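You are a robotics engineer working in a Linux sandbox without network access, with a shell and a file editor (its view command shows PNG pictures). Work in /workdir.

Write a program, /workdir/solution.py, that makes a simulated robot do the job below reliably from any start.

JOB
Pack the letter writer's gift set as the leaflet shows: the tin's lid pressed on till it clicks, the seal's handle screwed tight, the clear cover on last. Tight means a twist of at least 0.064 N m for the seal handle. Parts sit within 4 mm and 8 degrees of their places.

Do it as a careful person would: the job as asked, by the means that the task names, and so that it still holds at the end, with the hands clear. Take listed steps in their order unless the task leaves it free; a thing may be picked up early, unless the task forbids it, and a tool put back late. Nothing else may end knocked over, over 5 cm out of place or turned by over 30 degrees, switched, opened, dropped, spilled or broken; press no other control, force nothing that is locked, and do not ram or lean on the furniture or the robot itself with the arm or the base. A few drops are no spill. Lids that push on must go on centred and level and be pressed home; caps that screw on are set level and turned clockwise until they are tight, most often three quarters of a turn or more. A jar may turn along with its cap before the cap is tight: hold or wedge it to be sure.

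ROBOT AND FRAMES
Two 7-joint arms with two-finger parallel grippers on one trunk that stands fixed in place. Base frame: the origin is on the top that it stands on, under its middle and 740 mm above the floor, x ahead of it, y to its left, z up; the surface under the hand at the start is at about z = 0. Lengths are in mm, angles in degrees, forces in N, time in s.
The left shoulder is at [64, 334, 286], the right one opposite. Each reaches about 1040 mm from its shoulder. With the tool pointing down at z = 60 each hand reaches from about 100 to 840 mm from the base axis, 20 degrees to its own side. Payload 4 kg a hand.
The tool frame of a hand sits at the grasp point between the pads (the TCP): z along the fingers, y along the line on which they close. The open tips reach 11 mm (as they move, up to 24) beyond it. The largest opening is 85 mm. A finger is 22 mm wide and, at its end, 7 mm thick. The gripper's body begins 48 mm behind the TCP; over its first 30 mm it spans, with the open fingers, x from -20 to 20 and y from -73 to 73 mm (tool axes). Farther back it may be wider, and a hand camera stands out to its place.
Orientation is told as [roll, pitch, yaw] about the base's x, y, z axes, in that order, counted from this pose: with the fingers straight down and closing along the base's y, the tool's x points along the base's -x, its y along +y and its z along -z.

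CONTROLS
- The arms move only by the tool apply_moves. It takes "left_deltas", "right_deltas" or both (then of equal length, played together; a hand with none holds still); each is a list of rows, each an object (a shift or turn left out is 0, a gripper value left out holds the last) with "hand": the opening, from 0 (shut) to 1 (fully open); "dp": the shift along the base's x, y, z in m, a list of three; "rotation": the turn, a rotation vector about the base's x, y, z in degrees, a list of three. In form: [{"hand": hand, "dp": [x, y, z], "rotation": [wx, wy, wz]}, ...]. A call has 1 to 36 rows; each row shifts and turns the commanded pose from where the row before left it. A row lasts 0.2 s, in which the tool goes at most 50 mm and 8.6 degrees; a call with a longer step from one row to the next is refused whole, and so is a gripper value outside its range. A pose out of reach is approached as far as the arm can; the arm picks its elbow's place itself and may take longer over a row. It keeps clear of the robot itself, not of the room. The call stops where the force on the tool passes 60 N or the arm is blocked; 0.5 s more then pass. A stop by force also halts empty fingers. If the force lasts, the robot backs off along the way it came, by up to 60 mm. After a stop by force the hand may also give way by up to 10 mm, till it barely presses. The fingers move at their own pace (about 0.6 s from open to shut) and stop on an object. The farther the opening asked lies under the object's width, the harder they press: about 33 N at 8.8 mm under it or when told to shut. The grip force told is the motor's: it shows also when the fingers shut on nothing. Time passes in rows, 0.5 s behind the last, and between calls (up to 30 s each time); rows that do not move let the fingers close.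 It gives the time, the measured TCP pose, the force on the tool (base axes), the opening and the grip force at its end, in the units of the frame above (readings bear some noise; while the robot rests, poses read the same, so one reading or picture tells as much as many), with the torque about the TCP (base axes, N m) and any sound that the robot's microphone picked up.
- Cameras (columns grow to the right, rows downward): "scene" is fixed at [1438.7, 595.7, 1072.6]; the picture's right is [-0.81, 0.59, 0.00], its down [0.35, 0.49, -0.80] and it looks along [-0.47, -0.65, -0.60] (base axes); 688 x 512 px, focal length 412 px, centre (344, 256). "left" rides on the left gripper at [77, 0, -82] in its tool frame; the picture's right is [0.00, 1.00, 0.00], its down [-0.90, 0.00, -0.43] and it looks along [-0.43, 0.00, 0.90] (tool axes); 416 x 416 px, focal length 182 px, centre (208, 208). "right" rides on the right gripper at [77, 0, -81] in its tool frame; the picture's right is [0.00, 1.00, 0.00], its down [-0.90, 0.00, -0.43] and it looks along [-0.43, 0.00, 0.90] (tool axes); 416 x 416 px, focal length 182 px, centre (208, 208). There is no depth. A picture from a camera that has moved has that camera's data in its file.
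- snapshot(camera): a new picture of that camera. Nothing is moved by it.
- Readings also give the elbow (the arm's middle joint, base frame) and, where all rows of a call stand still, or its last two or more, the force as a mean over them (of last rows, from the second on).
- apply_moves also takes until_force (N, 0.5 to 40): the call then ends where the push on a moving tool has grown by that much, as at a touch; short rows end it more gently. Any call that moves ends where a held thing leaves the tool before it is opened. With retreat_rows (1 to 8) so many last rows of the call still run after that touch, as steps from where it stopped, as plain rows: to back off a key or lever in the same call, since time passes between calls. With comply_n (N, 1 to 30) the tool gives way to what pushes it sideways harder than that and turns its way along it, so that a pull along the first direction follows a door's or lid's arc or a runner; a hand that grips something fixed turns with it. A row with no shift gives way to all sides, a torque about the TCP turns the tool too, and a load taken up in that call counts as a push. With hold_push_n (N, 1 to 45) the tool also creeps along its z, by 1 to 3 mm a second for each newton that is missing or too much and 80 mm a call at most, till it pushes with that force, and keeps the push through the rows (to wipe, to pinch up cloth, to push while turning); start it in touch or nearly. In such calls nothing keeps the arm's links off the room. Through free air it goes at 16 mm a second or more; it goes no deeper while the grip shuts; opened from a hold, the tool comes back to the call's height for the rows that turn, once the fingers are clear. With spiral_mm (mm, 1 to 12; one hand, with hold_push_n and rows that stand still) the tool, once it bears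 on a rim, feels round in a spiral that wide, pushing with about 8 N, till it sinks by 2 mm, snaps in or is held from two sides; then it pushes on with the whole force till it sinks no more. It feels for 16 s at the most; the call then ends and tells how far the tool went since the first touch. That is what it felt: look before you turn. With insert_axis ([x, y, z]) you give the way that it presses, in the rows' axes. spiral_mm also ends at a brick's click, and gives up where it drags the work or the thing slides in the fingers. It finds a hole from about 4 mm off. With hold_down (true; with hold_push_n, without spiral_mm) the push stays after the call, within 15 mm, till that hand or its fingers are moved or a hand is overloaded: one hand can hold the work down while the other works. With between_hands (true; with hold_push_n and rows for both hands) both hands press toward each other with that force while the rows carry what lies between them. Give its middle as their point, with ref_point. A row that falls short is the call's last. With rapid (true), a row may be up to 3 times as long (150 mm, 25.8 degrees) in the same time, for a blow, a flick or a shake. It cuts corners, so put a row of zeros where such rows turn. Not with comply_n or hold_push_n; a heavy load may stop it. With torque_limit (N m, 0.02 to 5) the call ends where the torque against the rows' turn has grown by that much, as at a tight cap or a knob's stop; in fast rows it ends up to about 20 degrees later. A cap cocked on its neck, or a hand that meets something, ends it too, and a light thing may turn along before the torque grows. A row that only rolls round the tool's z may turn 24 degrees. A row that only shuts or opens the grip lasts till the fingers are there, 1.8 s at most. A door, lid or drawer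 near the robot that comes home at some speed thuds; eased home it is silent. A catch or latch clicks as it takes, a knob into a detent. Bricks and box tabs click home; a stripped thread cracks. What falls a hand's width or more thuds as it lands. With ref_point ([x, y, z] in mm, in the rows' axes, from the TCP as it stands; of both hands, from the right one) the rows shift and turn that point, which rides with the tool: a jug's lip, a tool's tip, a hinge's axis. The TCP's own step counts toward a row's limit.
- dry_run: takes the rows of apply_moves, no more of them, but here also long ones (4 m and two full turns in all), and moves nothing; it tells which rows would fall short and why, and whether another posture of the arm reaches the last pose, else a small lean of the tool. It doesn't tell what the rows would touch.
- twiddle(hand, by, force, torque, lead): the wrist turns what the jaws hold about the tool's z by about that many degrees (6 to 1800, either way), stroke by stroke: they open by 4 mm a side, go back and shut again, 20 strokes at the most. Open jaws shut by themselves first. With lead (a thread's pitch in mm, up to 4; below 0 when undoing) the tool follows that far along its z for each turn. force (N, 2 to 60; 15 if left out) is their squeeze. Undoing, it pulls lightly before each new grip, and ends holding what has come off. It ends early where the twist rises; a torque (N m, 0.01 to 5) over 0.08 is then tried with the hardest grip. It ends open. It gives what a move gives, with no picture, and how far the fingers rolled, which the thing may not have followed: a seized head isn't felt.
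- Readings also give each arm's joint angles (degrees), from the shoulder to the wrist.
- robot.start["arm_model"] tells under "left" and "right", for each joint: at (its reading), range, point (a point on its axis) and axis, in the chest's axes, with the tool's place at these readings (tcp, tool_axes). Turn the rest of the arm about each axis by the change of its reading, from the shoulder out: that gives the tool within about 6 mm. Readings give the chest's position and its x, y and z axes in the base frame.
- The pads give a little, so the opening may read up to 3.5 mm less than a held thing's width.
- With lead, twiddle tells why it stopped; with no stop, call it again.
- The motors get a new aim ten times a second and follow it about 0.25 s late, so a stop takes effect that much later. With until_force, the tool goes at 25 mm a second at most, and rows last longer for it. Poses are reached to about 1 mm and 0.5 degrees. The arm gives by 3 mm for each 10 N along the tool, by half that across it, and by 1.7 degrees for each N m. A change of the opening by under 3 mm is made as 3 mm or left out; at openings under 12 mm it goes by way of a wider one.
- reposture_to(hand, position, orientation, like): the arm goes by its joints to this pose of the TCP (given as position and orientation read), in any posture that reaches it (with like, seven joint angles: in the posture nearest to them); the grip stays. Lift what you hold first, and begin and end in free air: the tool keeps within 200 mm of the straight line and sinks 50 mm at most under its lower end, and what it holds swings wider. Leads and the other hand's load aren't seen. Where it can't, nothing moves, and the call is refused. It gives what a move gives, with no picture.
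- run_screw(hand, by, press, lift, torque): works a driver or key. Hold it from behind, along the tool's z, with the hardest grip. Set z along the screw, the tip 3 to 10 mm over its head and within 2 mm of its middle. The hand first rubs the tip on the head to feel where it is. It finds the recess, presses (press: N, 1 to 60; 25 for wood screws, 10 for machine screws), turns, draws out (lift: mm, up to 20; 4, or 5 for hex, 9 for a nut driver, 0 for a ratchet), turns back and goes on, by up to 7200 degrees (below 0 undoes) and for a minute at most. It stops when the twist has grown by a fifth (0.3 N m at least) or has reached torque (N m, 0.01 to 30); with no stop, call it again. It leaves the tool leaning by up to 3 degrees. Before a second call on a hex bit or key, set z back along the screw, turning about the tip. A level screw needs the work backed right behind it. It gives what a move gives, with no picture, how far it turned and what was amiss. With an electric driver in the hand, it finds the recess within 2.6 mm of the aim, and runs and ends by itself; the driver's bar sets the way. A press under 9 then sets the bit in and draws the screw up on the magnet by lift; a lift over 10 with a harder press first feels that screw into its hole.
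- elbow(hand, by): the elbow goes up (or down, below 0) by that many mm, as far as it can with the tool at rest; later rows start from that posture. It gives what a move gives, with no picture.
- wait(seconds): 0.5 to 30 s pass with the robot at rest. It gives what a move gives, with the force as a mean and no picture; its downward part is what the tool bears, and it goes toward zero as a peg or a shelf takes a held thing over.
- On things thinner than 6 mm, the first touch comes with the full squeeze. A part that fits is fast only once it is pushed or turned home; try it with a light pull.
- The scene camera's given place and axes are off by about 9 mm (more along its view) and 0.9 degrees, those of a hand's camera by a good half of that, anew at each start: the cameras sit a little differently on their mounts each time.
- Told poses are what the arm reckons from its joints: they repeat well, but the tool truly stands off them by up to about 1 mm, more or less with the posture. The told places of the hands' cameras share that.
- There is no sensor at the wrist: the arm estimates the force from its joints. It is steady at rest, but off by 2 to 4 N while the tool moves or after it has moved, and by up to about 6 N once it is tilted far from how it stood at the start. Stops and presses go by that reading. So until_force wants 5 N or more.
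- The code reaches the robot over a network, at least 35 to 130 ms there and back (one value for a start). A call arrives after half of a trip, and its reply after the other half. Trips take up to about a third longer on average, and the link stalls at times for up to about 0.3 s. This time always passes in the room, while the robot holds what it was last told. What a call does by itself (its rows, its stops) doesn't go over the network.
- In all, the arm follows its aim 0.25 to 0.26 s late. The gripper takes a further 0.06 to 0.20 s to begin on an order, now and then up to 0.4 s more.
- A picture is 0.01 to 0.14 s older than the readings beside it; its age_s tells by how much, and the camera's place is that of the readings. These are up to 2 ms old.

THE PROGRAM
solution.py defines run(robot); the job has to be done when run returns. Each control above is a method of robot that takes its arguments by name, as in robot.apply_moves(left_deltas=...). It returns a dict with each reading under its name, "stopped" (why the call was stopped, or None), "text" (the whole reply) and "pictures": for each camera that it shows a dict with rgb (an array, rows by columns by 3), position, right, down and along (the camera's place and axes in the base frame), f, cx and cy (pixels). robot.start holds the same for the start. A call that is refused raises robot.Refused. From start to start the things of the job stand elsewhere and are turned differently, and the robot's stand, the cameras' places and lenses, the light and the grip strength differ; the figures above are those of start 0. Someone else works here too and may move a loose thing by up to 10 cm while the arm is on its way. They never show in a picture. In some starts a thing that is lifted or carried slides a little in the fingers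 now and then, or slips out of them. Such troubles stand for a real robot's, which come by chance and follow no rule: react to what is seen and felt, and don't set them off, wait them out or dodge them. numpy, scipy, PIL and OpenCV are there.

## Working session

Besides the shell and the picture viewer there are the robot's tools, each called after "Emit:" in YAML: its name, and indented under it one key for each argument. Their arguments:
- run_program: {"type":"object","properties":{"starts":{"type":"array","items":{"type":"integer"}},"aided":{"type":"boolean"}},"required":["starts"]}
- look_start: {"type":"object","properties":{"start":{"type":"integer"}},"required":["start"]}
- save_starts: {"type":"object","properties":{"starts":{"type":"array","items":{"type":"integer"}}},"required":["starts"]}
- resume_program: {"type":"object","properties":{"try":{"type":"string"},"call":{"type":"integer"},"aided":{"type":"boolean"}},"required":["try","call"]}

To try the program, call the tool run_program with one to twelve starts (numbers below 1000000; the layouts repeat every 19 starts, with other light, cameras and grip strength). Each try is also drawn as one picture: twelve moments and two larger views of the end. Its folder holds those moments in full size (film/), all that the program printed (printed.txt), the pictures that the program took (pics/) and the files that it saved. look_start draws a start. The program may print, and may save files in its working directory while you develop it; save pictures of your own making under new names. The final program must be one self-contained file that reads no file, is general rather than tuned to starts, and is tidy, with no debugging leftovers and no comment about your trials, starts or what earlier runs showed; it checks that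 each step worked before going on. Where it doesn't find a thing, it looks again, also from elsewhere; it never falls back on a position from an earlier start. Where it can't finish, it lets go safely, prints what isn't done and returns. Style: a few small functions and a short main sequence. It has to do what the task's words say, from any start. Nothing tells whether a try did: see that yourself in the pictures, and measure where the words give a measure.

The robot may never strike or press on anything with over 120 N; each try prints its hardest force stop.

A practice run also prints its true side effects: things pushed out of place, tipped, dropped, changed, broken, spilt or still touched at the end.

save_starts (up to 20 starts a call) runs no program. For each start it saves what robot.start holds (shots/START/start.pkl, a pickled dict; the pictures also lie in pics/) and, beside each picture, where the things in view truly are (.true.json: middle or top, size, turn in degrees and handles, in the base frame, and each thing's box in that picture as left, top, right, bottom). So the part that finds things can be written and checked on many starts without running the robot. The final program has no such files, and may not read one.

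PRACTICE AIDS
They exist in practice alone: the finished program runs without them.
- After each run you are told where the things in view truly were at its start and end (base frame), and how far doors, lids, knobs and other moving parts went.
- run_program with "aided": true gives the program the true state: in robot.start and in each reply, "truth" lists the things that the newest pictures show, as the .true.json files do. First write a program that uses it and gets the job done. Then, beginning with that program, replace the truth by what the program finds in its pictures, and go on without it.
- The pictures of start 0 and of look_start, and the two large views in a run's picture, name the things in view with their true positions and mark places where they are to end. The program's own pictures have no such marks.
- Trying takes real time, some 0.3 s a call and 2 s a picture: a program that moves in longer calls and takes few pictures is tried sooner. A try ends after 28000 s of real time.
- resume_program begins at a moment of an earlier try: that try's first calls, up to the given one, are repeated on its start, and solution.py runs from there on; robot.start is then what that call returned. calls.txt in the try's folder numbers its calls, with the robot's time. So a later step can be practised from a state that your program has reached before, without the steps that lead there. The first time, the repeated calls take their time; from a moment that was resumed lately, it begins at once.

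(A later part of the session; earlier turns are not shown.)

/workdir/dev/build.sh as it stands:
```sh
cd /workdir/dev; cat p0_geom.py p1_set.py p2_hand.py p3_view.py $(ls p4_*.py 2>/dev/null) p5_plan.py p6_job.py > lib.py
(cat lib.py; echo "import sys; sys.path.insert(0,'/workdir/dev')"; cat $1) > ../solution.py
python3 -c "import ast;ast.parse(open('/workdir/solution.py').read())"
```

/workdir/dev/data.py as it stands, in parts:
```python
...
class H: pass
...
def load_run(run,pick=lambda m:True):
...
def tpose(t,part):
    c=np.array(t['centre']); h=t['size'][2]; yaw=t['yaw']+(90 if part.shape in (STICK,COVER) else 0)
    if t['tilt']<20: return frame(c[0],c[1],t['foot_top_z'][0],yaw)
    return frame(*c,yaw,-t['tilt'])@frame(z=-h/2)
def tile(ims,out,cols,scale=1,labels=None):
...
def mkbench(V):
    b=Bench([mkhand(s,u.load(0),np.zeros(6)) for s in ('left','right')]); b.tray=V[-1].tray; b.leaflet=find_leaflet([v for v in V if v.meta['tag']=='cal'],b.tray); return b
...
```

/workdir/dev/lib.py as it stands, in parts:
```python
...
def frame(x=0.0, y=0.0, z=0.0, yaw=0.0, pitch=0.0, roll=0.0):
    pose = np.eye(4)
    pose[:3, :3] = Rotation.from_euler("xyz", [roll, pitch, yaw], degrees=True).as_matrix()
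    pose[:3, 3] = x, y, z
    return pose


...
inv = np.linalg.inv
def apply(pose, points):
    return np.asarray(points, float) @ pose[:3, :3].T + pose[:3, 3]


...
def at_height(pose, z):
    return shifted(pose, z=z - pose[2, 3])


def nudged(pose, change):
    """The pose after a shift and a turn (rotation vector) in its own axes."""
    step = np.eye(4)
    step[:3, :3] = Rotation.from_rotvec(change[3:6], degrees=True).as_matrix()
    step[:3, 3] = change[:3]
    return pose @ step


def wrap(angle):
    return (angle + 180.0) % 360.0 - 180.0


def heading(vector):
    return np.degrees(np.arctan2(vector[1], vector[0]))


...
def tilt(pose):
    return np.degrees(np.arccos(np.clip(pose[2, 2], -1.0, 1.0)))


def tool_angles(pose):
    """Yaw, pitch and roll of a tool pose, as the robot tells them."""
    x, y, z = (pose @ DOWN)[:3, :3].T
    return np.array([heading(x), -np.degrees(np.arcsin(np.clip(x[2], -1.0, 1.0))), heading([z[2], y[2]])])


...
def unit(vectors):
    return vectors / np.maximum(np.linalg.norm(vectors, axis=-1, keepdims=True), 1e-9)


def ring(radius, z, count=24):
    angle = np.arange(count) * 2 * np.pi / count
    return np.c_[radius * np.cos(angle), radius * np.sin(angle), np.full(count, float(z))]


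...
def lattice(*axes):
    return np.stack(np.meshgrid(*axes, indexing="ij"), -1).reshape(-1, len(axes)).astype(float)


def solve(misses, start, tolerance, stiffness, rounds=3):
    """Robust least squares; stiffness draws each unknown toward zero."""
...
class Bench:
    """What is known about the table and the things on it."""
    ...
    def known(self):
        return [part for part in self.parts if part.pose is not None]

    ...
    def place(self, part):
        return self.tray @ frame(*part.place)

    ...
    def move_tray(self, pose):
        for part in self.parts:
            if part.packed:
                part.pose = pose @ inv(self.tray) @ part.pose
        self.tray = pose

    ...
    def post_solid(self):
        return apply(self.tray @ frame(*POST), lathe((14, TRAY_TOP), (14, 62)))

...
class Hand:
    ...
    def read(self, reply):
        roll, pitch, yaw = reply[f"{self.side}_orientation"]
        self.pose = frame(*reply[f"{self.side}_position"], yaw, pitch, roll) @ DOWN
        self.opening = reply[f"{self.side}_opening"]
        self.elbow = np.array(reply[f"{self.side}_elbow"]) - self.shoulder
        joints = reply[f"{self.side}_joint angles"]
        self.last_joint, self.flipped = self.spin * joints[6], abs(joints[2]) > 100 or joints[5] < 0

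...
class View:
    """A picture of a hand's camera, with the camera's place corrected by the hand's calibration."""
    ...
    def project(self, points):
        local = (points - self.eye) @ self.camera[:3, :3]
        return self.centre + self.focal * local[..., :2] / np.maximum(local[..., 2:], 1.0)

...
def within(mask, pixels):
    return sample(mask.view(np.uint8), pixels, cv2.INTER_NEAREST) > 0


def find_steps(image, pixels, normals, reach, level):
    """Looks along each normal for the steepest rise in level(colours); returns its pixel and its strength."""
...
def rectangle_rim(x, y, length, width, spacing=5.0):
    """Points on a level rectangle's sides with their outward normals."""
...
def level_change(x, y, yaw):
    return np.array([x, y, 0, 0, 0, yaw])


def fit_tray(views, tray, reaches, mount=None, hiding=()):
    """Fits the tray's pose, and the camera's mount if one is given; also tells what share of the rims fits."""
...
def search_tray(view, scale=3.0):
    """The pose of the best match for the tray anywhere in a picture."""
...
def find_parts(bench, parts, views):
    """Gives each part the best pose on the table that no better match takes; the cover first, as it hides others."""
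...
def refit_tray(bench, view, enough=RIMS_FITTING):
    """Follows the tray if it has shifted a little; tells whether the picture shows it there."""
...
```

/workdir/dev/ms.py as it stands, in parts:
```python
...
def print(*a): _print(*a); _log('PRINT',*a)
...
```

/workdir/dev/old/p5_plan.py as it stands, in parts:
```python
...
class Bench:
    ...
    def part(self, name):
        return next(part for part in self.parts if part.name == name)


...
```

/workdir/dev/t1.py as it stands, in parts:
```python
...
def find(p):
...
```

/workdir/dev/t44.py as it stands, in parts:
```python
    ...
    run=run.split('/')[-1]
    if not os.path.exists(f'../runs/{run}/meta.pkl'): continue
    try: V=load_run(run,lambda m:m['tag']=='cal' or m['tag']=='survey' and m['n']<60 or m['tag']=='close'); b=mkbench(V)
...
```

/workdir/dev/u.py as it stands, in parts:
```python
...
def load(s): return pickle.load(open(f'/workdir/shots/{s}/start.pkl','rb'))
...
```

```bash
cd /workdir/dev; sh build.sh /dev/null; cp lib.py ../solution.py; grep CAL ../runs/026_start107/log.txt; grep -A24 "PLAN clear cover" ../runs/026_start107/log.txt | grep -v dry | cut -c1-250 | tail -22; cat data.py | head -50; cat ../runs/025_start107/pics/554_right.json
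```

```text
CAL left [ 4.34  4.06 -4.96 -0.   -0.07  0.04] [ 419.4  -100.09] -0.35 0
CAL right [ 2.63 -1.45  8.1  -0.19  0.18  0.82] [ 420.72 -100.24] -0.16 0
   close ([0.7, -1.5, -0.5, -0.9], 0)
#291 [581|990] apply right n=4  p=[367.8, -390.1, 122.6] o=[0.1, -0.2, 171.3] F=[1.5, 1.5, 0.0] op=47.6 g=0.0 q=[12, 19, 29, 127, -15, 38, 19] 
#292 snap 86 right sighted
   like 0.84 shown 0.98
   still True ([0.7, -1.5, -0.5, -0.9], 0)
#293 [583|993] apply right n=5 {'until_force': 7.0} p=[368.3, -389.7, 96.5] o=[0.1, -0.2, 171.3] F=[-0.7, 1.4, 1.3] op=47.6 g=0.1 q=[10, 23, 26, 129, -18, 32, 22] 
   felt [ 0.6 -0.2  0.4]
#294 [585|996] apply right n=1  p=[368.3, -389.7, 96.5] o=[0.1, -0.2, 171.3] F=[-0.9, 1.7, 1.4] op=25.5 g=37.8 q=[10, 23, 26, 128, -18, 32, 22] 
   hold [-0.3  0.  96.5]
#295 [590|1004] apply right n=22  p=[421.8, -99.8, 186.5] o=[-0.4, 0.4, -120.6] F=[0.0, -0.6, -0.4] op=25.5 g=37.3 q=[37, 23, 8, 101, -4, 56, 32] 
#296 snap 87 right above
   tray True [422.0, -101.0] -0.3 load ([1.5, 0.5, 2.5, 1.4], 1)
#297 [591|1006] apply right n=1 {'until_force': 7.0} p=[422.1, -100.9, 180.9] o=[0.0, 0.3, -120.6] F=[-1.0, -0.8, 1.1] op=25.5 g=37.3 q=[38, 24, 8, 101, -4, 55, 31] 
   felt [-0.1 -0.1 -0.3]
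#298 [595|1014] apply right n=15 {'until_force': 7.0} p=[423.0, -100.6, 118.5] o=[0.2, 0.0, -120.2] F=[1.6, 1.4, -0.5] op=25.5 g=37.0 q=[37, 30, 7, 106, -4, 45, 32] stopped in row 14 (right hand): the force on the tool changed by as much as was asked
   felt [ 0.8  0.2 17. ]
#299 [596|1017] apply right n=3  p=[421.9, -101.1, 186.5] o=[0.0, -0.1, -120.3] F=[2.3, 0.4, -0.4] op=25.5 g=37.0 q=[37, 23, 7, 101, -3, 56, 31] 
#300 snap 88 right above
   tray True [421.3, -100.6] -0.5 load ([1.7, 0.6, 2.5, 0.7], 1)
#301 [597|1019] apply right n=1 {'until_force': 7.0} p=[421.7, -99.1, 181.0] o=[0.0, 0.0, -120.3] F=[1.5, 0.9, 0.4] op=25.5 g=37.1 q=[37, 24, 6, 101, -3, 55, 30] 
   felt [-0.3  0.4 -0.2]
#302 [600|1027] apply right n=15 {'until_force': 7.0} p=[422.3, -98.7, 119.7] o=[0.3, 0.0, -120.6] F=[-0.2, 1.1, 2.3] op=25.5 g=37.2 q=[37, 30, 6, 106, -4, 45, 30] stopped in row 14 (right hand): the force on the tool changed by as much as was asked;
import glob,pickle,types
from lib import *
from PIL import Image
import u
class H: pass
def mkhand(side,rep,mount):
    h=H(); r,p,y=rep[side+'_orientation']; h.pose=frame(*rep[side+'_position'],y,p,r)@DOWN; h.opening=rep[side+'_opening']; h.mount=np.array(mount,float); h.side=side; h.shoulder=np.array([60,330 if side=="left" else -330,286.]); return h
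def cals(run):
    out={}
    for l in open(f'{run}/log.txt'):
        if l.startswith('CAL'):
            w=l.replace('[',' ').replace(']',' ').split(); n=[float(x) for x in w[2:]]
            out[w[1]]=(np.array(n[:6]),frame(n[6],n[7],0,n[8]))
    return out
def load_run(run,pick=lambda m:True):
    run=sorted(glob.glob(f"/workdir/runs/{run}*"))[0]
    f=sorted((x for x in glob.glob(run+'/pics/*.png') if '/000_' not in x),key=lambda x:int(x.split('/')[-1].split('_')[0])); meta=pickle.load(open(run+'/meta.pkl','rb')); c=cals(run); V=[]
    for k,(x,m) in enumerate(zip(f,meta)):
        if not pick(m): continue
        v=View(dict(m['pic'],rgb=np.array(Image.open(x).convert('RGB'))),mkhand(m['side'],m['rep'],c[m['side']][0])); v.meta=m; v.file=x; v.k=k; v.tray=c[m['side']][1]; V.append(v)
    for side in c:
        W=[View(dict(m['pic'],rgb=np.array(Image.open(x).convert('RGB'))),mkhand(side,m['rep'],c[side][0])) for x,m in zip(f,meta) if m['tag']=='cal' and m['side']==side]
        learn_colours(W,c[side][1])
        for v in V:
            if v.hand.side==side: v.hand.table_colour,v.hand.tray_colour=W[0].hand.table_colour,W[0].hand.tray_colour
    return V
def start_views(s):
    st=u.load(s); return [View(st['pictures'][k],mkhand(k,st,np.zeros(6))) for k in ('left','right')]
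def tpose(t,part):
    c=np.array(t['centre']); h=t['size'][2]; yaw=t['yaw']+(90 if part.shape in (STICK,COVER) else 0)
    if t['tilt']<20: return frame(c[0],c[1],t['foot_top_z'][0],yaw)
    return frame(*c,yaw,-t['tilt'])@frame(z=-h/2)
def tile(ims,out,cols,scale=1,labels=None):
    ims=[cv2.resize(np.clip(i,0,255).astype(np.uint8),None,fx=scale,fy=scale,interpolation=cv2.INTER_CUBIC if scale>1 else cv2.INTER_AREA) for i in ims]
    h=max(i.shape[0] for i in ims); w=max(i.shape[1] for i in ims); S=np.zeros((-(-len(ims)//cols)*h,cols*w,3),np.uint8)
    for k,i in enumerate(ims):
        if i.ndim==2: i=np.dstack([i]*3)
        i=np.ascontiguousarray(i)
        if labels: cv2.putText(i,str(labels[k]),(2,12),0,0.42,(255,255,0),1)
        S[k//cols*h:k//cols*h+i.shape[0],k%cols*w:k%cols*w+i.shape[1]]=i
    Image.fromarray(S).save('/workdir/pics/'+out)
def mkbench(V):
    b=Bench([mkhand(s,u.load(0),np.zeros(6)) for s in ('left','right')]); b.tray=V[-1].tray; b.leaflet=find_leaflet([v for v in V if v.meta['tag']=='cal'],b.tray); return b
def err(part,t):
    T=tpose(t,part); d=part.middle()-np.array(t['centre']); sh=part.shape
    if t['tilt']>20 or tilt(part.pose)>20: a=np.degrees(np.arccos(np.clip(T[:3,2]@part.pose[:3,2],-1,1)))
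    elif sh.turns: a=wrap((heading(part.pose[:,0])-heading(T[:,0]))*sh.turns)/sh.turns
    else: a=0
    return np.r_[d,a]
{"position": [463.6, -35.1, 267.7], "right": [0.8292, -0.559, -0.0053], "down": [-0.5036, -0.751, 0.4271], "along": [-0.2427, -0.3515, -0.9042], "f": 182.1, "cx": 208.0, "cy": 208.0, "age_s": 0.125}
```

```bash
cd /workdir/dev; cat > t48.py <<'E'
import re,glob
for f in sorted(glob.glob('../runs/*/log.txt')):
    if int(f.split('/')[2][:3])<13: continue
    t=open(f).read(); i=t.find('PLAN clear cover')
    if i<0: continue
    out=[]
    for l in t[i:].split('\n'):
        if m:=re.match(r'   (close|still \w+) \((\[.*?\])',l): out.append(m[1][:5]+m[2].replace(' ',''))
        if m:=re.match(r'   tray (\w+) \[.*?\] ([-\d.]+) load \((\[.*?\])',l): out.append(f'{m[1][0]} {m[2]} '+m[3].replace(' ',''))
        if m:=re.match(r'   felt \[.* ([-\d.]+) *\]',l):
            if float(m[1])>2: out.append('z'+m[1])
        if l.startswith('PRINT') and 'packed' not in l: out.append(l[6:40])
    print(f.split('/')[2],' '.join(o for o in out if not o.startswith('still'))[:330])
E
python3 t48.py; for r in ../runs/02[45]_*; do echo -n "$(basename $r | cut -c10-): "; grep -v dry $r/calls.txt | tail -60 | awk '{printf "%s", substr($4,1,1)}' | sed 's/.*t//' ; echo; done
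```

```text
013_start11 z3.
013_start14 z3.2
013_start17 z2.9
013_start2 z2.9
013_start4 z2.9
013_start8 z2.8
014_start1 z3.2
014_start10 z2.8
014_start3 z3.2
014_start5 z3.2
014_start9 z3.1
015_start13 T 0.3 [-0.2,-0.2,-0.7,0.0] z3.
015_start16 T 40.9 [-1.0,-0.9,0.1,-0.0] z2.8
017_start15 close[-1.1,0.9,-0.5,0.3] DROP clear cover [ -9. -83.  90.] clear cover: dropped on purpose z4.1 close[-1.3,0.7,-0.5,0.0] T -1.8 [-0.4,-0.3,0.2,0.3] z2.9
017_start7 close[-0.5,-0.7,-0.5,0.5] DROP clear cover [ 55. -63.  89.] clear cover: dropped on purpose z3.4 close[-0.8,-0.1,-0.5,0.1] T 44.8 [-0.2,-0.3,0.2,-0.0] z2.9
018_start14 close[0.5,-0.4,-0.5,-0.2] T 0.0 [0.3,0.5,-0.6,-0.1] z3.2
021_start18 close[0.2,-0.4,-0.5,0.4] DROP clear cover [ -26. -150.   78 clear cover: dropped on purpose z2.5 close[0.2,-0.1,-0.5,-0.1] T -1.9 [0.2,-0.5,0.3,0.4] z2.8
021_start2 close[0.3,0.3,-0.5,0.1] T 44.7 [0.3,0.0,0.1,0.4] z3.3
021_start4 close[-0.2,0.9,-0.5,0.1] T 44.8 [0.7,0.6,-0.2,-0.2] z3.1
023_start12 close[0.7,1.1,-0.5,-0.3] T 0.6 [0.5,0.2,-0.5,-0.6] z2.9
023_start14 close[0.3,-0.4,-0.5,-0.1] T 0.0 [0.2,0.4,-0.2,-0.2] z2.9
023_start4 close[-0.5,0.7,-0.5,0.2] T 44.9 [0.2,-0.2,3.4,2.0] z6.1
023_start7 close[-0.8,-0.5,-0.5,0.4] T 44.4 [-1.2,-0.3,-0.3,-0.7] z3.1
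026_start107 close[0.7,-1.5,-0.5,-0.9] T -0.3 [1.5,0.5,2.5,1.4] z17. T -0.5 [1.7,0.6,2.5,0.7] z18.2 T -0.6 [1.6,0.6,2.8,1.3] z5.7
101: aasasaasaaasaaaasasasaaasaaaasasaasaaasaaaasasasaaasaaaasa
102: aasasasaaasaaaasasasaaasaaaasasasaaasaaaasasaasasaaasaaaasa
103: aasaasasaaasaaaasasasaaasaaaasasasaaasaaaasasasaaasaaaasa
104: aasasasaaasaaaasasasaaasaaaasasaasaaasaaaasasasaaasaaaasa
105: aasaasasaaasaaaasasasaaasaaaasasasaaasaaaasasasaaasaaaasa
106: sasaasaasaaaesaaaasasasaaasaaaasasaasaaasaaaasasasaaasaaaasa
107: saaasaaasaaasaaaaaaaasaesasasaasasaaaaasasasaasasaaasaaaaasa
108: aasaasasaaasaaaasasasaaasaaaasasasaaasaaaasasasaaasaaaasa
109: aasasasaaasaaaasasasaaasaaaasasasaaasaaaasasasaaasaaaasa
110: aasasasaaaaaaasasasaasasaaasaaaasasasaaasaaaasasasaaasaaaasa
111: aasaasaasaaasaaaasasasaaasaaaasasasaaasaaaasasasaaasaaaasa
112: aasasasaaasaaaasasasaaasaaaasasasaaasaaaasasasaaasaaaasa
113: aasaasasaaasaaaasasasaaasaaaasasasaaasaaaasasasaaasaaaasa
114: sasaaasaaaasasasaaasaaasaaasaaaasasasaaasaaaasasasaaasaaaasa
115: aasasasaaasaaaasasasaaasaaaasasasaaasaaaasasasaaasaaaasa
116: aasaasaasaaasaaaasasasaaasaaaasasasaaasaaaasasasaaasaaaasa
117: aasaasasaaasaaaasasasaaasaaaasasasaaasaaaasasasaaasaaaasa
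118: aasaasasaaasaaaasasasaaasaaaasasaasaaasaaaasasasaaasaaaasa
```

```bash
cd /workdir/dev; cat > t49.py <<'E'
from data import *
import json
V=load_run('026_start107',lambda m:m['n']>280)
ref=V[-1]; CAM=inv(ref.tool)@ref.told
def official(run,n,like,opening=25.5):
    f=f'/workdir/runs/{run}/pics/{n:03d}_{like.hand.side}'; j=json.load(open(f+'.json')); T=np.eye(4); T[:3]=np.array([j[k] for k in('right','down','along','position')]).T
    h=H(); h.__dict__.update(like.hand.__dict__); h.pose=T@inv(inv(like.tool)@like.told); h.opening=opening
    return View(dict(j,rgb=np.array(Image.open(f+'.png').convert('RGB'))),h)
def draw(v,lines,s=3):
    im=cv2.resize(np.clip(v.rgb,0,255).astype(np.uint8),None,fx=s,fy=s,interpolation=cv2.INTER_CUBIC)
    for pts,c in lines:
        for p in (v.project(pts)+.5)*s-.5:
            if np.abs(p).max()<5000: cv2.circle(im,(int(round(p[0])),int(round(p[1]))),1,c,-1)
    return im[:330*s]
def rect(l,w,z,sp=8): 
    r=rectangle_rim(0,0,l,w,sp); return np.c_[r[:,:2],np.full(len(r),z)]
def coverlines(P): return [(apply(P,rect(158,238,0)),(0,0,255)),(apply(P,rect(158,238,68)),(0,200,0)),(apply(P,rect(155.2,15.8,67.5,5)),(0,0,0)),(apply(P,ring(12.9,89)),(0,0,0))]
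if __name__=='__main__':
    b=Bench([]); c=b.parts[-1]; ims=[]
    for v in V:
        if v.meta['tag'] in('close','above') and 'clear cover' in v.meta['truth'] and v.meta['n']>286:
            t=v.meta['truth']['clear cover']; print(v.k,v.meta['tag'],t); ims.append(draw(v,coverlines(tpose(t,c)),2))
    tile(ims[:2],'a.png',2)
E
python3 t49.py
```

```text
85 close {'name': 'clear cover', 'centre': [367.0, -388.0, 46.0], 'size': [238.0, 158.0, 91.0], 'yaw': -158.0, 'tilt': 0, 'foot_top_z': [0.0, 91.0]}
87 above {'name': 'clear cover', 'centre': [420.0, -100.0, 133.0], 'size': [238.0, 158.0, 91.0], 'yaw': -92.0, 'tilt': 1, 'foot_top_z': [84.0, 181.0]}
88 above {'name': 'clear cover', 'centre': [420.0, -102.0, 133.0], 'size': [238.0, 158.0, 91.0], 'yaw': -91.0, 'tilt': 1, 'foot_top_z': [84.0, 182.0]}
89 above {'name': 'clear cover', 'centre': [420.0, -101.0, 132.0], 'size': [238.0, 158.0, 91.0], 'yaw': -92.0, 'tilt': 1, 'foot_top_z': [85.0, 180.0]}
```

View /workdir/pics/a.png

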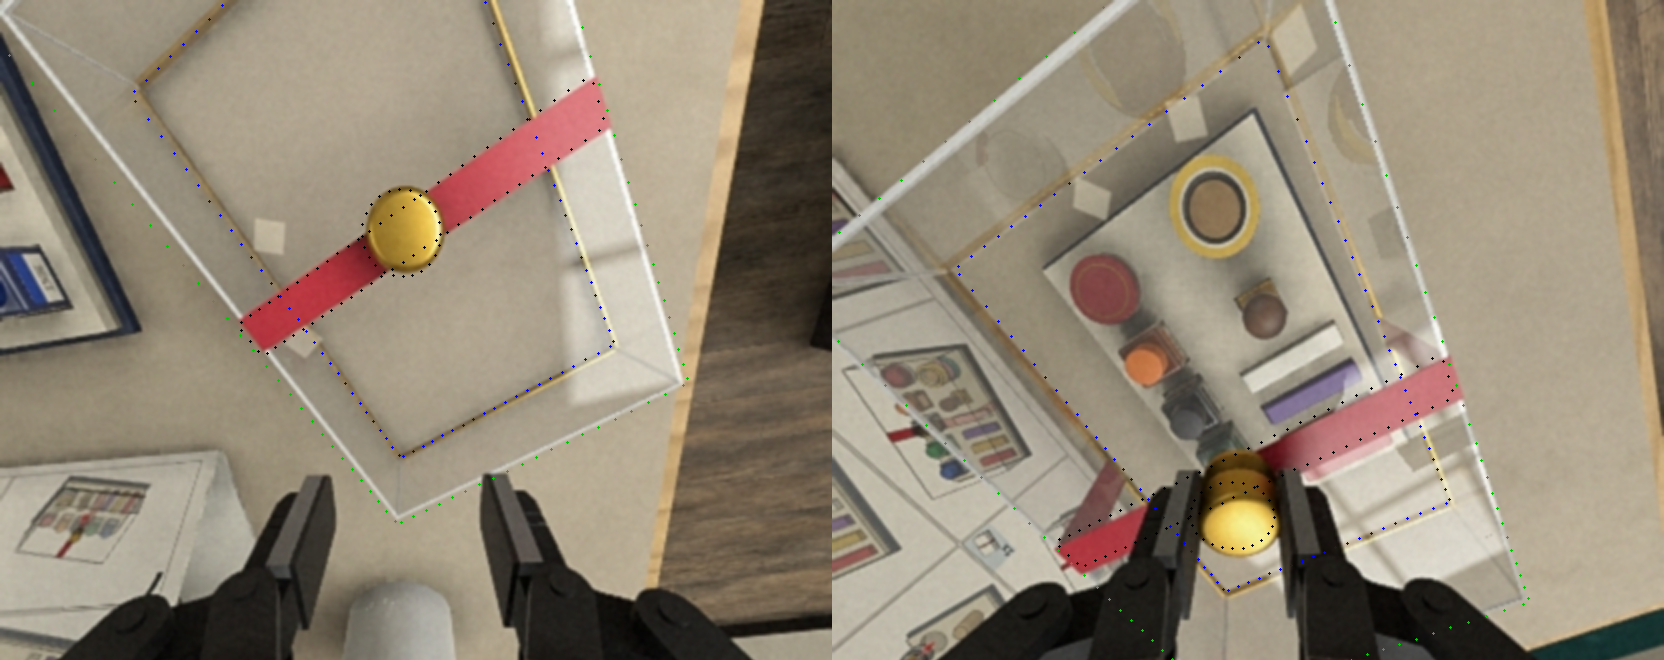

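```bash
cd /workdir/dev; cat > t50.py <<'E'
from data import *
import re
S=[]
for f in sorted(glob.glob('../runs/*/log.txt')):
    run=f.split('/')[2]
    if int(run[:3])<15 or 'PLAN clear cover' not in open(f).read() or 'CAL' not in open(f).read(): continue
    t=open(f).read(); t=t[t.find('PLAN clear cover'):]
    ks={int(k) for k in re.findall(r'snap (\d+) \w+ (?:close|sighted|above|placed)',t)}
    meta=pickle.load(open(f'../runs/{run}/meta.pkl','rb')); ns={meta[k]['n'] for k in ks}
    import data
    g=glob.glob; data.glob.glob=lambda p,g=g,run=run:[f'/workdir/runs/{run}'] if p.endswith(run+'*') else g(p)
    V=load_run(run,lambda m:m['n'] in ns); data.glob.glob=g
    for v in V:
        if 'clear cover' in v.meta['truth']: S.append((run,v.k,v.meta['tag'],v.meta['truth']['clear cover'],dict(v.meta['pic'],rgb=np.array(Image.open(v.file).convert('RGB'))),v.hand.__dict__))
pickle.dump(S,open('covers.pkl','wb')); print(len(S),[ (s[0][:3],s[2][0]) for s in S][:20])
E
python3 t50.py; cat > t51.py <<'E'
from data import *
def views():
    for run,k,tag,t,pic,hd in pickle.load(open('covers.pkl','rb')):
        h=H(); h.__dict__.update(hd); v=View(pic,h); v.run,v.k,v.tag,v.t=run,k,tag,t; yield v
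def tp(t): return frame(*t['centre'],t['yaw']+90)@frame(z=-45.5)
def ridge(weights):
    def level(c):
        f=c@weights; return np.cumsum(f-np.median(f,axis=1,keepdims=True),axis=1)/4
    return level
def match(v,P,l,w,z,weights,reach):
    r=rectangle_rim(0,0,l,w); pts=np.c_[r[:,:2],np.full(len(r),z)]; n=np.c_[r[:,2:],np.zeros(len(r))]
    px=v.project(apply(P,pts)); al=v.project(apply(P,pts+0.1*np.cross([0,0,1],n)))-px; nn=unit(al[:,::-1]*[1,-1])
    found,st=find_steps(v.rgb,px,nn,reach,ridge(np.array(weights,np.float32))); good=(st>5)&within(v.free,px)&((apply(P,pts)-v.eye)@v.camera[:3,2]>30)
    return pts[good],n[good],found[good],nn[good],st[good]
if __name__=='__main__':
  for v in views():
    if v.tag not in('close','sighted') or v.t['centre'][2]>47: continue
    P=tp(v.t); x=np.zeros(7)
    for reach in (5,4,3):
        Q=nudged(P,level_change(*x[:3])); M=[match(v,Q,158+2*x[3],238+2*x[3],0.5+x[4],(1,0,-1),reach),match(v,Q,158+2*x[5],238+2*x[5],68+x[6],(0,0,1),reach)]; x0=x.copy()
        def misses(y):
            Q=nudged(P,level_change(*y[:3]))
            return np.concatenate([((v.project(apply(Q,p+n*(y[i]-x0[i])+[0,0,y[i+1]-x0[i+1]]))-f)*nn).sum(1) for (p,n,f,nn,_),i in zip(M,(3,5))])
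        x,miss=solve(misses,x,reach/5,[.1,.1,.1,.05,5,.05,5])
    print(v.run,v.tag[0],x.round(1),len(M[0][0]),len(M[1][0]),np.median(M[0][4]).round(),np.median(M[1][4]).round(),np.median(np.abs(miss)).round(2))
E
python3 t51.py
```

```text
63 [('015', 'c'), ('015', 's'), ('015', 'a'), ('015', 'p'), ('015', 'c'), ('015', 's'), ('015', 'a'), ('015', 'p'), ('017', 'c'), ('017', 's'), ('017', 's'), ('017', 'c'), ('017', 's'), ('017', 'a'), ('017', 'p'), ('017', 'c'), ('017', 's'), ('017', 's'), ('017', 'c'), ('017', 's')]
015_start13 c [ 1.4 -0.2 -0.1  0.5  0.1 -3.5 -0.1] 128 107 12.0 29.0 0.34
015_start13 s [ 2.7 -0.9 -0.2 -0.   0.1 -3.9 -0.1] 114 73 11.0 35.0 0.22
015_start16 c [ 1.2 -0.3  0.1  0.5  0.1 -3.4 -0.1] 118 105 14.0 56.0 0.2
015_start16 s [ 0.6 -0.7  0.2  0.7  0.3 -2.6 -0.4] 120 113 19.0 46.0 0.45
017_start15 c [-1.2  0.3  0.4  0.6  0.1 -3.4 -0.1] 125 104 17.0 54.0 0.2
017_start15 s [-1.6  1.   0.4 -0.   0.3 -3.3 -0.4] 117 115 18.0 58.0 0.54
017_start15 c [-1.3  0.9  0.1  0.6  0.1 -3.3 -0.1] 110 108 18.0 51.0 0.21
017_start15 s [-1.8  0.8  0.   0.2  0.3 -3.3 -0.4] 124 115 15.0 50.0 0.51
017_start7 c [ 0.7  0.6  0.5  0.7  0.1 -3.2 -0.1] 123 108 12.0 44.0 0.21
017_start7 s [ 1.1  0.6  0.4  0.3  0.3 -3.  -0.4] 123 115 16.0 44.0 0.47
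017_start7 c [ 0.5  0.2  0.1  0.7  0.1 -3.1 -0. ] 118 96 11.0 44.0 0.12
017_start7 s [ 0.7 -0.5  0.1  0.3  0.1 -2.9 -0.2] 118 107 13.0 43.0 0.23
018_start14 c [-0.4 -0.6 -0.2  0.5  0.1 -3.3 -0. ] 113 95 13.0 59.0 0.14
018_start14 s [-0.9 -0.5 -0.2  0.1  0.1 -3.1 -0.2] 114 106 15.0 55.0 0.2
021_start18 c [ 0.1  0.6  0.4  0.5  0.1 -3.4 -0.1] 127 113 16.0 46.0 0.33
021_start18 s [ 0.4  1.2  0.3  1.   0.2 -2.2 -0.3] 121 117 14.0 54.0 0.46
021_start18 c [ 0.7  0.3 -0.1  0.6  0.1 -4.   0. ] 132 100 15.0 53.0 0.15
021_start18 s [-0.5  0.6 -0.3  0.9  0.3 -2.3 -0.5] 118 111 17.0 58.0 0.56
021_start2 c [ 0.  -0.5  0.1  0.8  0.1 -3.  -0. ] 145 106 16.0 55.0 0.15
021_start2 s [ 0.8 -0.8  0.1  0.7  0.4 -2.4 -0.6] 126 106 16.0 50.0 0.45
021_start4 c [-0.5 -0.5  0.   0.5  0.1 -3.5 -0.1] 117 103 12.0 51.0 0.2
021_start4 s [-0.1 -1.4  0.1  0.7  0.3 -2.5 -0.4] 117 115 17.0 46.0 0.38
023_start12 c [-0.7  1.  -0.3  0.7  0.1 -3.2 -0. ] 118 100 14.0 54.0 0.16
023_start12 s [-0.7  0.6 -0.3  0.3  0.1 -2.8 -0.2] 119 113 15.0 46.0 0.17
023_start14 c [-0.5 -0.4 -0.2  0.7  0.1 -3.2 -0. ] 111 89 14.0 59.0 0.19
023_start14 s [-0.7 -0.6 -0.1  0.   0.1 -3.2 -0.2] 112 106 14.0 55.0 0.16
023_start4 c [-0.3 -0.7  0.1  0.6  0.1 -3.4 -0.1] 119 102 13.0 50.0 0.26
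023_start4 s [-0.3 -0.8  0.2  0.6  0.3 -2.9 -0.4] 127 115 17.0 41.0 0.37
023_start7 c [ 0.9  0.3  0.4  0.6  0.1 -3.3 -0.1] 126 106 13.0 44.0 0.22
023_start7 s [ 0.6  0.2  0.4  0.3  0.3 -3.2 -0.4] 125 117 15.0 41.0 0.55
026_start107 c [ 1.9 -0.8 -1.   0.5  0.  -3.4 -0. ] 115 96 12.0 43.0 0.26
026_start107 s [ 0.5  0.1 -0.5  0.5  0.2 -2.5 -0.2] 127 105 14.0 47.0 0.19
```

```bash
cd /workdir/dev; cat > t52.py <<'E'
from t51 import *
import sys
V=[v for v in views() if v.tag in('close','sighted','above')]
def fit(v,P,g,stiff,reaches=(6,4,3,2.5)):
    x=np.zeros(6)
    for reach in reaches:
        Q=nudged(P,x); M=[match(v,Q,158+2*g[0],238+2*g[0],g[1],(1,0,-1),reach),match(v,Q,158+2*g[2],238+2*g[2],g[3],(0,0,1),reach)]
        def misses(y):
            Q=nudged(P,y); return np.concatenate([((v.project(apply(Q,p))-f)*nn).sum(1) for (p,n,f,nn,_) in M])
        x,miss=solve(misses,x,reach/4,stiff)
    return nudged(P,x),M,miss
if __name__=='__main__':
    g=np.array([0.5,0.5,-3.2,68.]); P={id(v):tp(v.t) for v in V}
    for it in range(4):
        A=np.zeros((4,4)); B=np.zeros(4); tot=[]
        for v in V:
            held=v.tag=='above'; stiff=np.array([.05]*6 if held else [.05,.05,100,100,100,.05])
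            if not held: P[id(v)]=at_height(P[id(v)],0)
            Q,M,miss=fit(v,P[id(v)],g,stiff); P[id(v)]=Q
            def mm(y): return np.concatenate([((v.project(apply(nudged(Q,y[:6]),p+n*y[i]+[0,0,y[i+1]]))-f)*nn).sum(1) for (p,n,f,nn,_),i in zip(M,(6,8))])
            m=mm(np.zeros(10)); J=np.array([mm(.01*e)-m for e in np.eye(10)])/.01; W=J/(1+(m/.6)**2); Hh=W@J.T+np.diag(np.r_[stiff**2,0,0,0,0]); r=W@m
            K=Hh[6:,:6]@inv(Hh[:6,:6]); A+=Hh[6:,6:]-K@Hh[:6,6:]; B+=r[6:]-K@r[:6]; tot.append(np.median(np.abs(m)))
        g-=np.linalg.solve(A,B); print(g.round(2),np.mean(tot).round(3))
    for v in V:
        if v.tag=='above':
            Q,M,miss=fit(v,P[id(v)],g,[.05]*6); hold=inv(v.tool)@Q
            print(v.run,(apply(Q,[0,0,45.5])-v.t['centre']).round(1),round(wrap((heading(Q[:,0])-v.t['yaw']-90)*2)/2,1),'tilt',round(tilt(Q),1),v.t['tilt'],'hold',hold[:3,3].round(1),len(miss),np.mean(np.abs(miss)<.7).round(2))
E
python3 t52.py
```

```text
[-0.44  3.21 -2.61 67.17] 0.36
[-0.65  3.88 -2.55 67.1 ] 0.186
[-0.71  4.09 -2.56 67.12] 0.161
[-0.73  4.16 -2.56 67.13] 0.157
015_start13 [-0.4  1.4 -1.1] -0.2 tilt 0.5 0 hold [ 0.2 -1.3 96.4] 205 0.96
015_start16 [-0.7 -0.9 -0.5] 0.3 tilt 0.4 0 hold [ 0.8 -0.2 97.1] 214 0.91
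017_start15 [-1.1  0.4 -0.3] 0.4 tilt 0.3 0 hold [-0.4 -0.9 96.8] 215 0.87
017_start7 [-0.7 -0.9 -0.1] -0.1 tilt 0.7 0 hold [ 0.3  0.9 96.4] 192 0.91
018_start14 [ 0.2  0.3 -0.6] 0.2 tilt 0.4 0 hold [ 0.2  0.1 95.9] 185 0.94
021_start18 [ 1.  -0.7 -0. ] 0.3 tilt 0.5 0 hold [ 0.5  0.4 96.5] 213 0.95
021_start2 [-0.4  0.8  0. ] 0.3 tilt 0.5 0 hold [ 0.5 -1.3 96.4] 210 0.98
021_start4 [-0.3  1.2 -0.7] -0.2 tilt 0.5 0 hold [ 0.1 -0.6 96.5] 205 0.9
023_start12 [-0.2  1.5 -0.3] -0.3 tilt 0.5 1 hold [ 1.1 -1.4 96.2] 190 0.93
023_start14 [ 0.2 -0.1  0. ] -0.3 tilt 0.4 0 hold [ 0.3  0.2 95.7] 185 0.95
023_start4 [-0.   1.5 -0.5] 0.5 tilt 1.2 1 hold [  0.5  -2.6 100. ] 210 0.91
023_start7 [-0.8 -0.4 -0.9] -0.4 tilt 0.9 1 hold [ 1.5  0.3 96. ] 211 0.93
026_start107 [ 1.4 -0.3 -0.5] -0.0 tilt 1.2 1 hold [-1.  -0.3 99.5] 185 0.86
026_start107 [ 1.   0.2 -0.1] -0.5 tilt 1.2 1 hold [-1.  -1.4 99. ] 186 0.88
026_start107 [ 1.1 -0.6  0.3] 0.1 tilt 1.3 1 hold [-2.4 -0.4 99. ] 180 0.92
```

```bash
cd /workdir/dev; cat > t53.py <<'E'
from t52 import *
import t49
g=np.array([-0.73,4.16,-2.56,67.13]); ref=t49.ref
T=frame(416.7,-97.3,0,-5); b=Bench(mkbench(load_run('026_start107',lambda m:m['tag']=='cal')).hands); b.tray=T
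for p in b.parts[:-1]: p.pose=b.place(p); p.packed=True
c=b.parts[-1]; ims=[]
for n in (540,554,558,562,579,590,615,623,648,672,708,741,801,859,895,957):
    v=t49.official('025_start107',n,ref); b.move_tray(T)
    solids = [apply(part.pose, solid) for part in b.known() for solid in part.shape.solids] + [b.post_solid()]
    tr,_,share=fit_tray([v],T,(4,2.5,1.5),hiding=solids); ok=refit_tray(b,v)
    s=f'{n} tool {v.tool[:3,3].round(1)} {tool_angles(v.tool).round(1)} tray {share:.2f} {ok} {b.tray[:2,3].round(1)} {heading(b.tray[:,0]):.1f}'
    if 180<v.tool[2,3]<190:
        best=None
        for yaw in (-6,-3,0,3,6):
            Q,M,miss=fit(v,frame(*v.tool[:2,3],v.tool[2,3]-96.5,-5+yaw),g,[.05]*6,(8,6,4,3,2.5)); sc=np.sum(np.abs(miss)<.7)
            if best is None or sc>best[0]: best=sc,Q
        sc,Q=best; L=inv(T)@Q; s+=f' cover {sc} in tray frame {L[:3,3].round(1)} rpy {Rotation.from_matrix(L[:3,:3]).as_euler("xyz",degrees=True).round(1)} hold {(inv(v.tool)@Q)[:3,3].round(1)}'
    print(s)
for n in (544,548,605,609,638,642):
    v=t49.official('025_start107',n,ref,47.6); v.hand.table_colour=ref.hand.table_colour; c.pose=None; c.last_seen=None
    find_parts(b,[c],[v]); Q,M,miss=fit(v,c.pose,g,[.05,.05,100,100,100,.05]); print(n,c.pose[:2,3].round(1),round(heading(c.pose[:,0]),1),'lines',Q[:2,3].round(1),round(heading(Q[:,0]),1),np.sum(np.abs(miss)<.7))
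E
python3 t53.py
```

```text
540 tool [461.8 -16.2 112.3] [-154.3    0.    -0.3] tray 0.81 True [419.3 -97.6] -4.8
554 tool [419.7 -98.2 186.1] [-124.     0.2   -0.3] tray 0.76 True [419.2 -98.4] -4.6 cover 154 in tray frame [ 2.8 -0.9 89.6] rpy [0.3 0.3 0.6] hold [-0.7  0.4 96.5]
558 tool [418.9 -98.1 185.9] [-124.2   -0.2    0.4] tray 0.72 True [418.9 -98.1] -4.6 cover 170 in tray frame [-0.3 -5.5 86.1] rpy [-0.3  0.6 -2.5] hold [-5.2 -0.6 99.8]
562 tool [419.6 -96.7 186.1] [-1.242e+02  3.000e-01 -1.000e-01] tray 0.81 True [419.1 -98.3] -4.7 cover 175 in tray frame [-0.1 -3.5 86.3] rpy [-0.   0.7 -2.5] hold [-5.8 -0.3 99.8]
579 tool [419.9 -96.4 186.2] [-1.245e+02 -1.000e-01 -0.000e+00] tray 0.72 True [419.3 -98.2] -4.6 cover 173 in tray frame [ 1.1 -3.7 86.6] rpy [-0.3 -0.  -2.9] hold [-5.1  0.7 99.6]
590 tool [ 380.4 -163.5  220.3] [-1.2e+02  3.0e-01  1.0e-01] tray 0.88 True [419.2 -98.5] -4.7
615 tool [ 416.9 -124.4  185.1] [-154.3   -0.2    0.2] tray 0.79 True [419. -98.] -4.6 cover 176 in tray frame [  3.  -27.6  88.5] rpy [-1.2  0.1  0.4] hold [ 0.3  0.6 96.7]
623 tool [ 377.6 -190.7  219.9] [-1.2e+02 -1.0e-01  6.0e-01] tray 0.82 True [419.6 -98. ] -4.7
648 tool [ 417.2 -126.4  185.5] [-94.3   0.2   0.1] tray 0.71 True [419.4 -98.8] -4.7 cover 160 in tray frame [  3.7 -29.1  89.4] rpy [ 0.  -0.1  0.5] hold [-0.5  0.5 96.2]
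672 tool [ 417.1 -128.4  186.1] [-94.    0.1   0.1] tray 0.70 True [419.6 -98. ] -4.6 cover 41 in tray frame [  4.  -26.6  86.6] rpy [ 5.2  0.7 -4.5] hold [ 4.1  0.8 99.6]
708 tool [ 416.8 -122.8  186.2] [175.5   0.2  -0.3] tray 0.87 True [418.9 -97.8] -4.7 cover 153 in tray frame [  3.  -25.1  90.1] rpy [-0.1 -0.7  0.2] hold [ 0.3  0.2 96.1]
741 tool [ 417.3 -126.5  184.9] [-64.    0.1  -0.2] tray 0.76 True [419.2 -98. ] -4.7 cover 158 in tray frame [  3.1 -29.1  89.4] rpy [-0.3  0.4  0.8] hold [-0.2  0.2 95.5]
801 tool [ 416.1 -126.2  185.6] [ 1.454e+02 -1.000e-01  1.000e-01] tray 0.86 True [417.1 -97.9] -5.5 cover 180 in tray frame [  1.2 -29.5  89.4] rpy [-0.2  0.2  0.2] hold [-0.2  0.7 96.2]
859 tool [ 415.  -127.3  186.1] [145.    0.4  -0.5] tray 0.87 True [417.3 -98.3] -5.4 cover 175 in tray frame [  2.3 -30.3  89.6] rpy [ 0.5 -0.4 -0.4] hold [ 0.6  0.3 96.6]
895 tool [ 413.7 -127.3  184.8] [-124.5    0.2    0.2] tray 0.82 True [416.6 -98.3] -5.2 cover 152 in tray frame [  0.5 -31.7  88.6] rpy [-0.4 -0.5  0.5] hold [-1.3  1.1 96.1]
957 tool [ 414.4 -126.7  184.9] [-95.1   0.    0. ] tray 0.80 True [417.3 -98.8] -5.4 cover 132 in tray frame [  0.8 -30.4  89. ] rpy [-0.2 -0.1 -0.6] hold [-0.9  0.6 95.9]
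544 [ 367.9 -388.8] 111.5 lines [ 367.4 -389.1] 111.4 206
548 [ 367.3 -388.7] 111.5 lines [ 367.1 -388.9] 111.5 222
605 [ 363.1 -388.1] 108.5 lines [ 362.9 -388.1] 108.5 225
609 [ 363.4 -387.6] 108.4 lines [ 363.3 -387.9] 108.4 232
638 [ 364.3 -387.8] 111.0 lines [ 363.5 -388. ] 111.0 188
642 [ 363.5 -387.1] 111.2 lines [ 363.9 -387.2] 111.2 187
```

```bash
cd /workdir/dev; cat > t54.py <<'E'
from data import *
import t49,time
ref=t49.ref
T=frame(419.2,-98.3,0,-4.7); b=Bench(mkbench(load_run('026_start107',lambda m:m['tag']=='cal')).hands); b.tray=T
for p in b.parts[:-1]: p.pose=b.place(p); p.packed=True
def share(v,P):
    b.move_tray(P); solids = [apply(part.pose, solid) for part in b.known() for solid in part.shape.solids] + [b.post_solid()]
    fits=[fit_tray([v],nudged(P,level_change(*c)),(4,2.5,1.5),hiding=solids) for c in lattice((0,-5,5),(0,-5,5),(0,-3,3))]
    tr,_,s=max(fits,key=lambda f:f[2]); L=inv(T)@tr; return L[:2,3].round(0),round(heading(L[:,0])),round(s,2)
for n in (590,623,684,716,777,810,871,931):
    v=t49.official('025_start107',n,ref); t=time.time(); P=search_tray(v); t=time.time()-t; L=inv(T)@P
    print(n,'search',L[:2,3].round(0),round(heading(L[:,0])),f'{t:.1f}s','refit',share(v,P),'true',share(v,T))
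for n in (615,648,708,741): print(n,share(t49.official('025_start107',n,ref),T@frame(0,-29)))
E
python3 t54.py
```

```text
590 search [ -1. -28.] 1 0.3s refit (array([  0., -29.]), 0, np.float64(0.58)) true (array([ 0., -0.]), 0, np.float64(0.99))
623 search [ -1. -28.] 1 0.3s refit (array([  1., -29.]), 0, np.float64(0.57)) true (array([0., 0.]), 0, np.float64(1.0))
684 search [ -1. -27.] 1 0.3s refit (array([  0., -27.]), 0, np.float64(0.58)) true (array([0., 0.]), 0, np.float64(1.0))
716 search [  1. -29.] 1 0.3s refit (array([  0., -29.]), 0, np.float64(0.6)) true (array([0., 0.]), 0, np.float64(0.98))
777 search [ -3. -29.] 1 0.3s refit (array([ -2., -30.]), -1, np.float64(0.43)) true (array([-2., -1.]), -1, np.float64(1.0))
810 search [ -2. -30.] 1 0.3s refit (array([ -2., -30.]), -1, np.float64(0.41)) true (array([-2., -0.]), -1, np.float64(1.0))
871 search [ -2. -29.] 1 0.3s refit (array([ -2., -29.]), -1, np.float64(0.48)) true (array([-1., -1.]), -1, np.float64(0.99))
931 search [ -1. -28.] 1 0.3s refit (array([ -2., -29.]), -1, np.float64(0.46)) true (array([-1., -0.]), -1, np.float64(1.0))
615 (array([ -0., -31.]), 0, np.float64(0.38))
648 (array([  0., -31.]), 0, np.float64(0.59))
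708 (array([ -0., -31.]), 0, np.float64(0.37))
741 (array([  0., -30.]), 0, np.float64(0.55))
```

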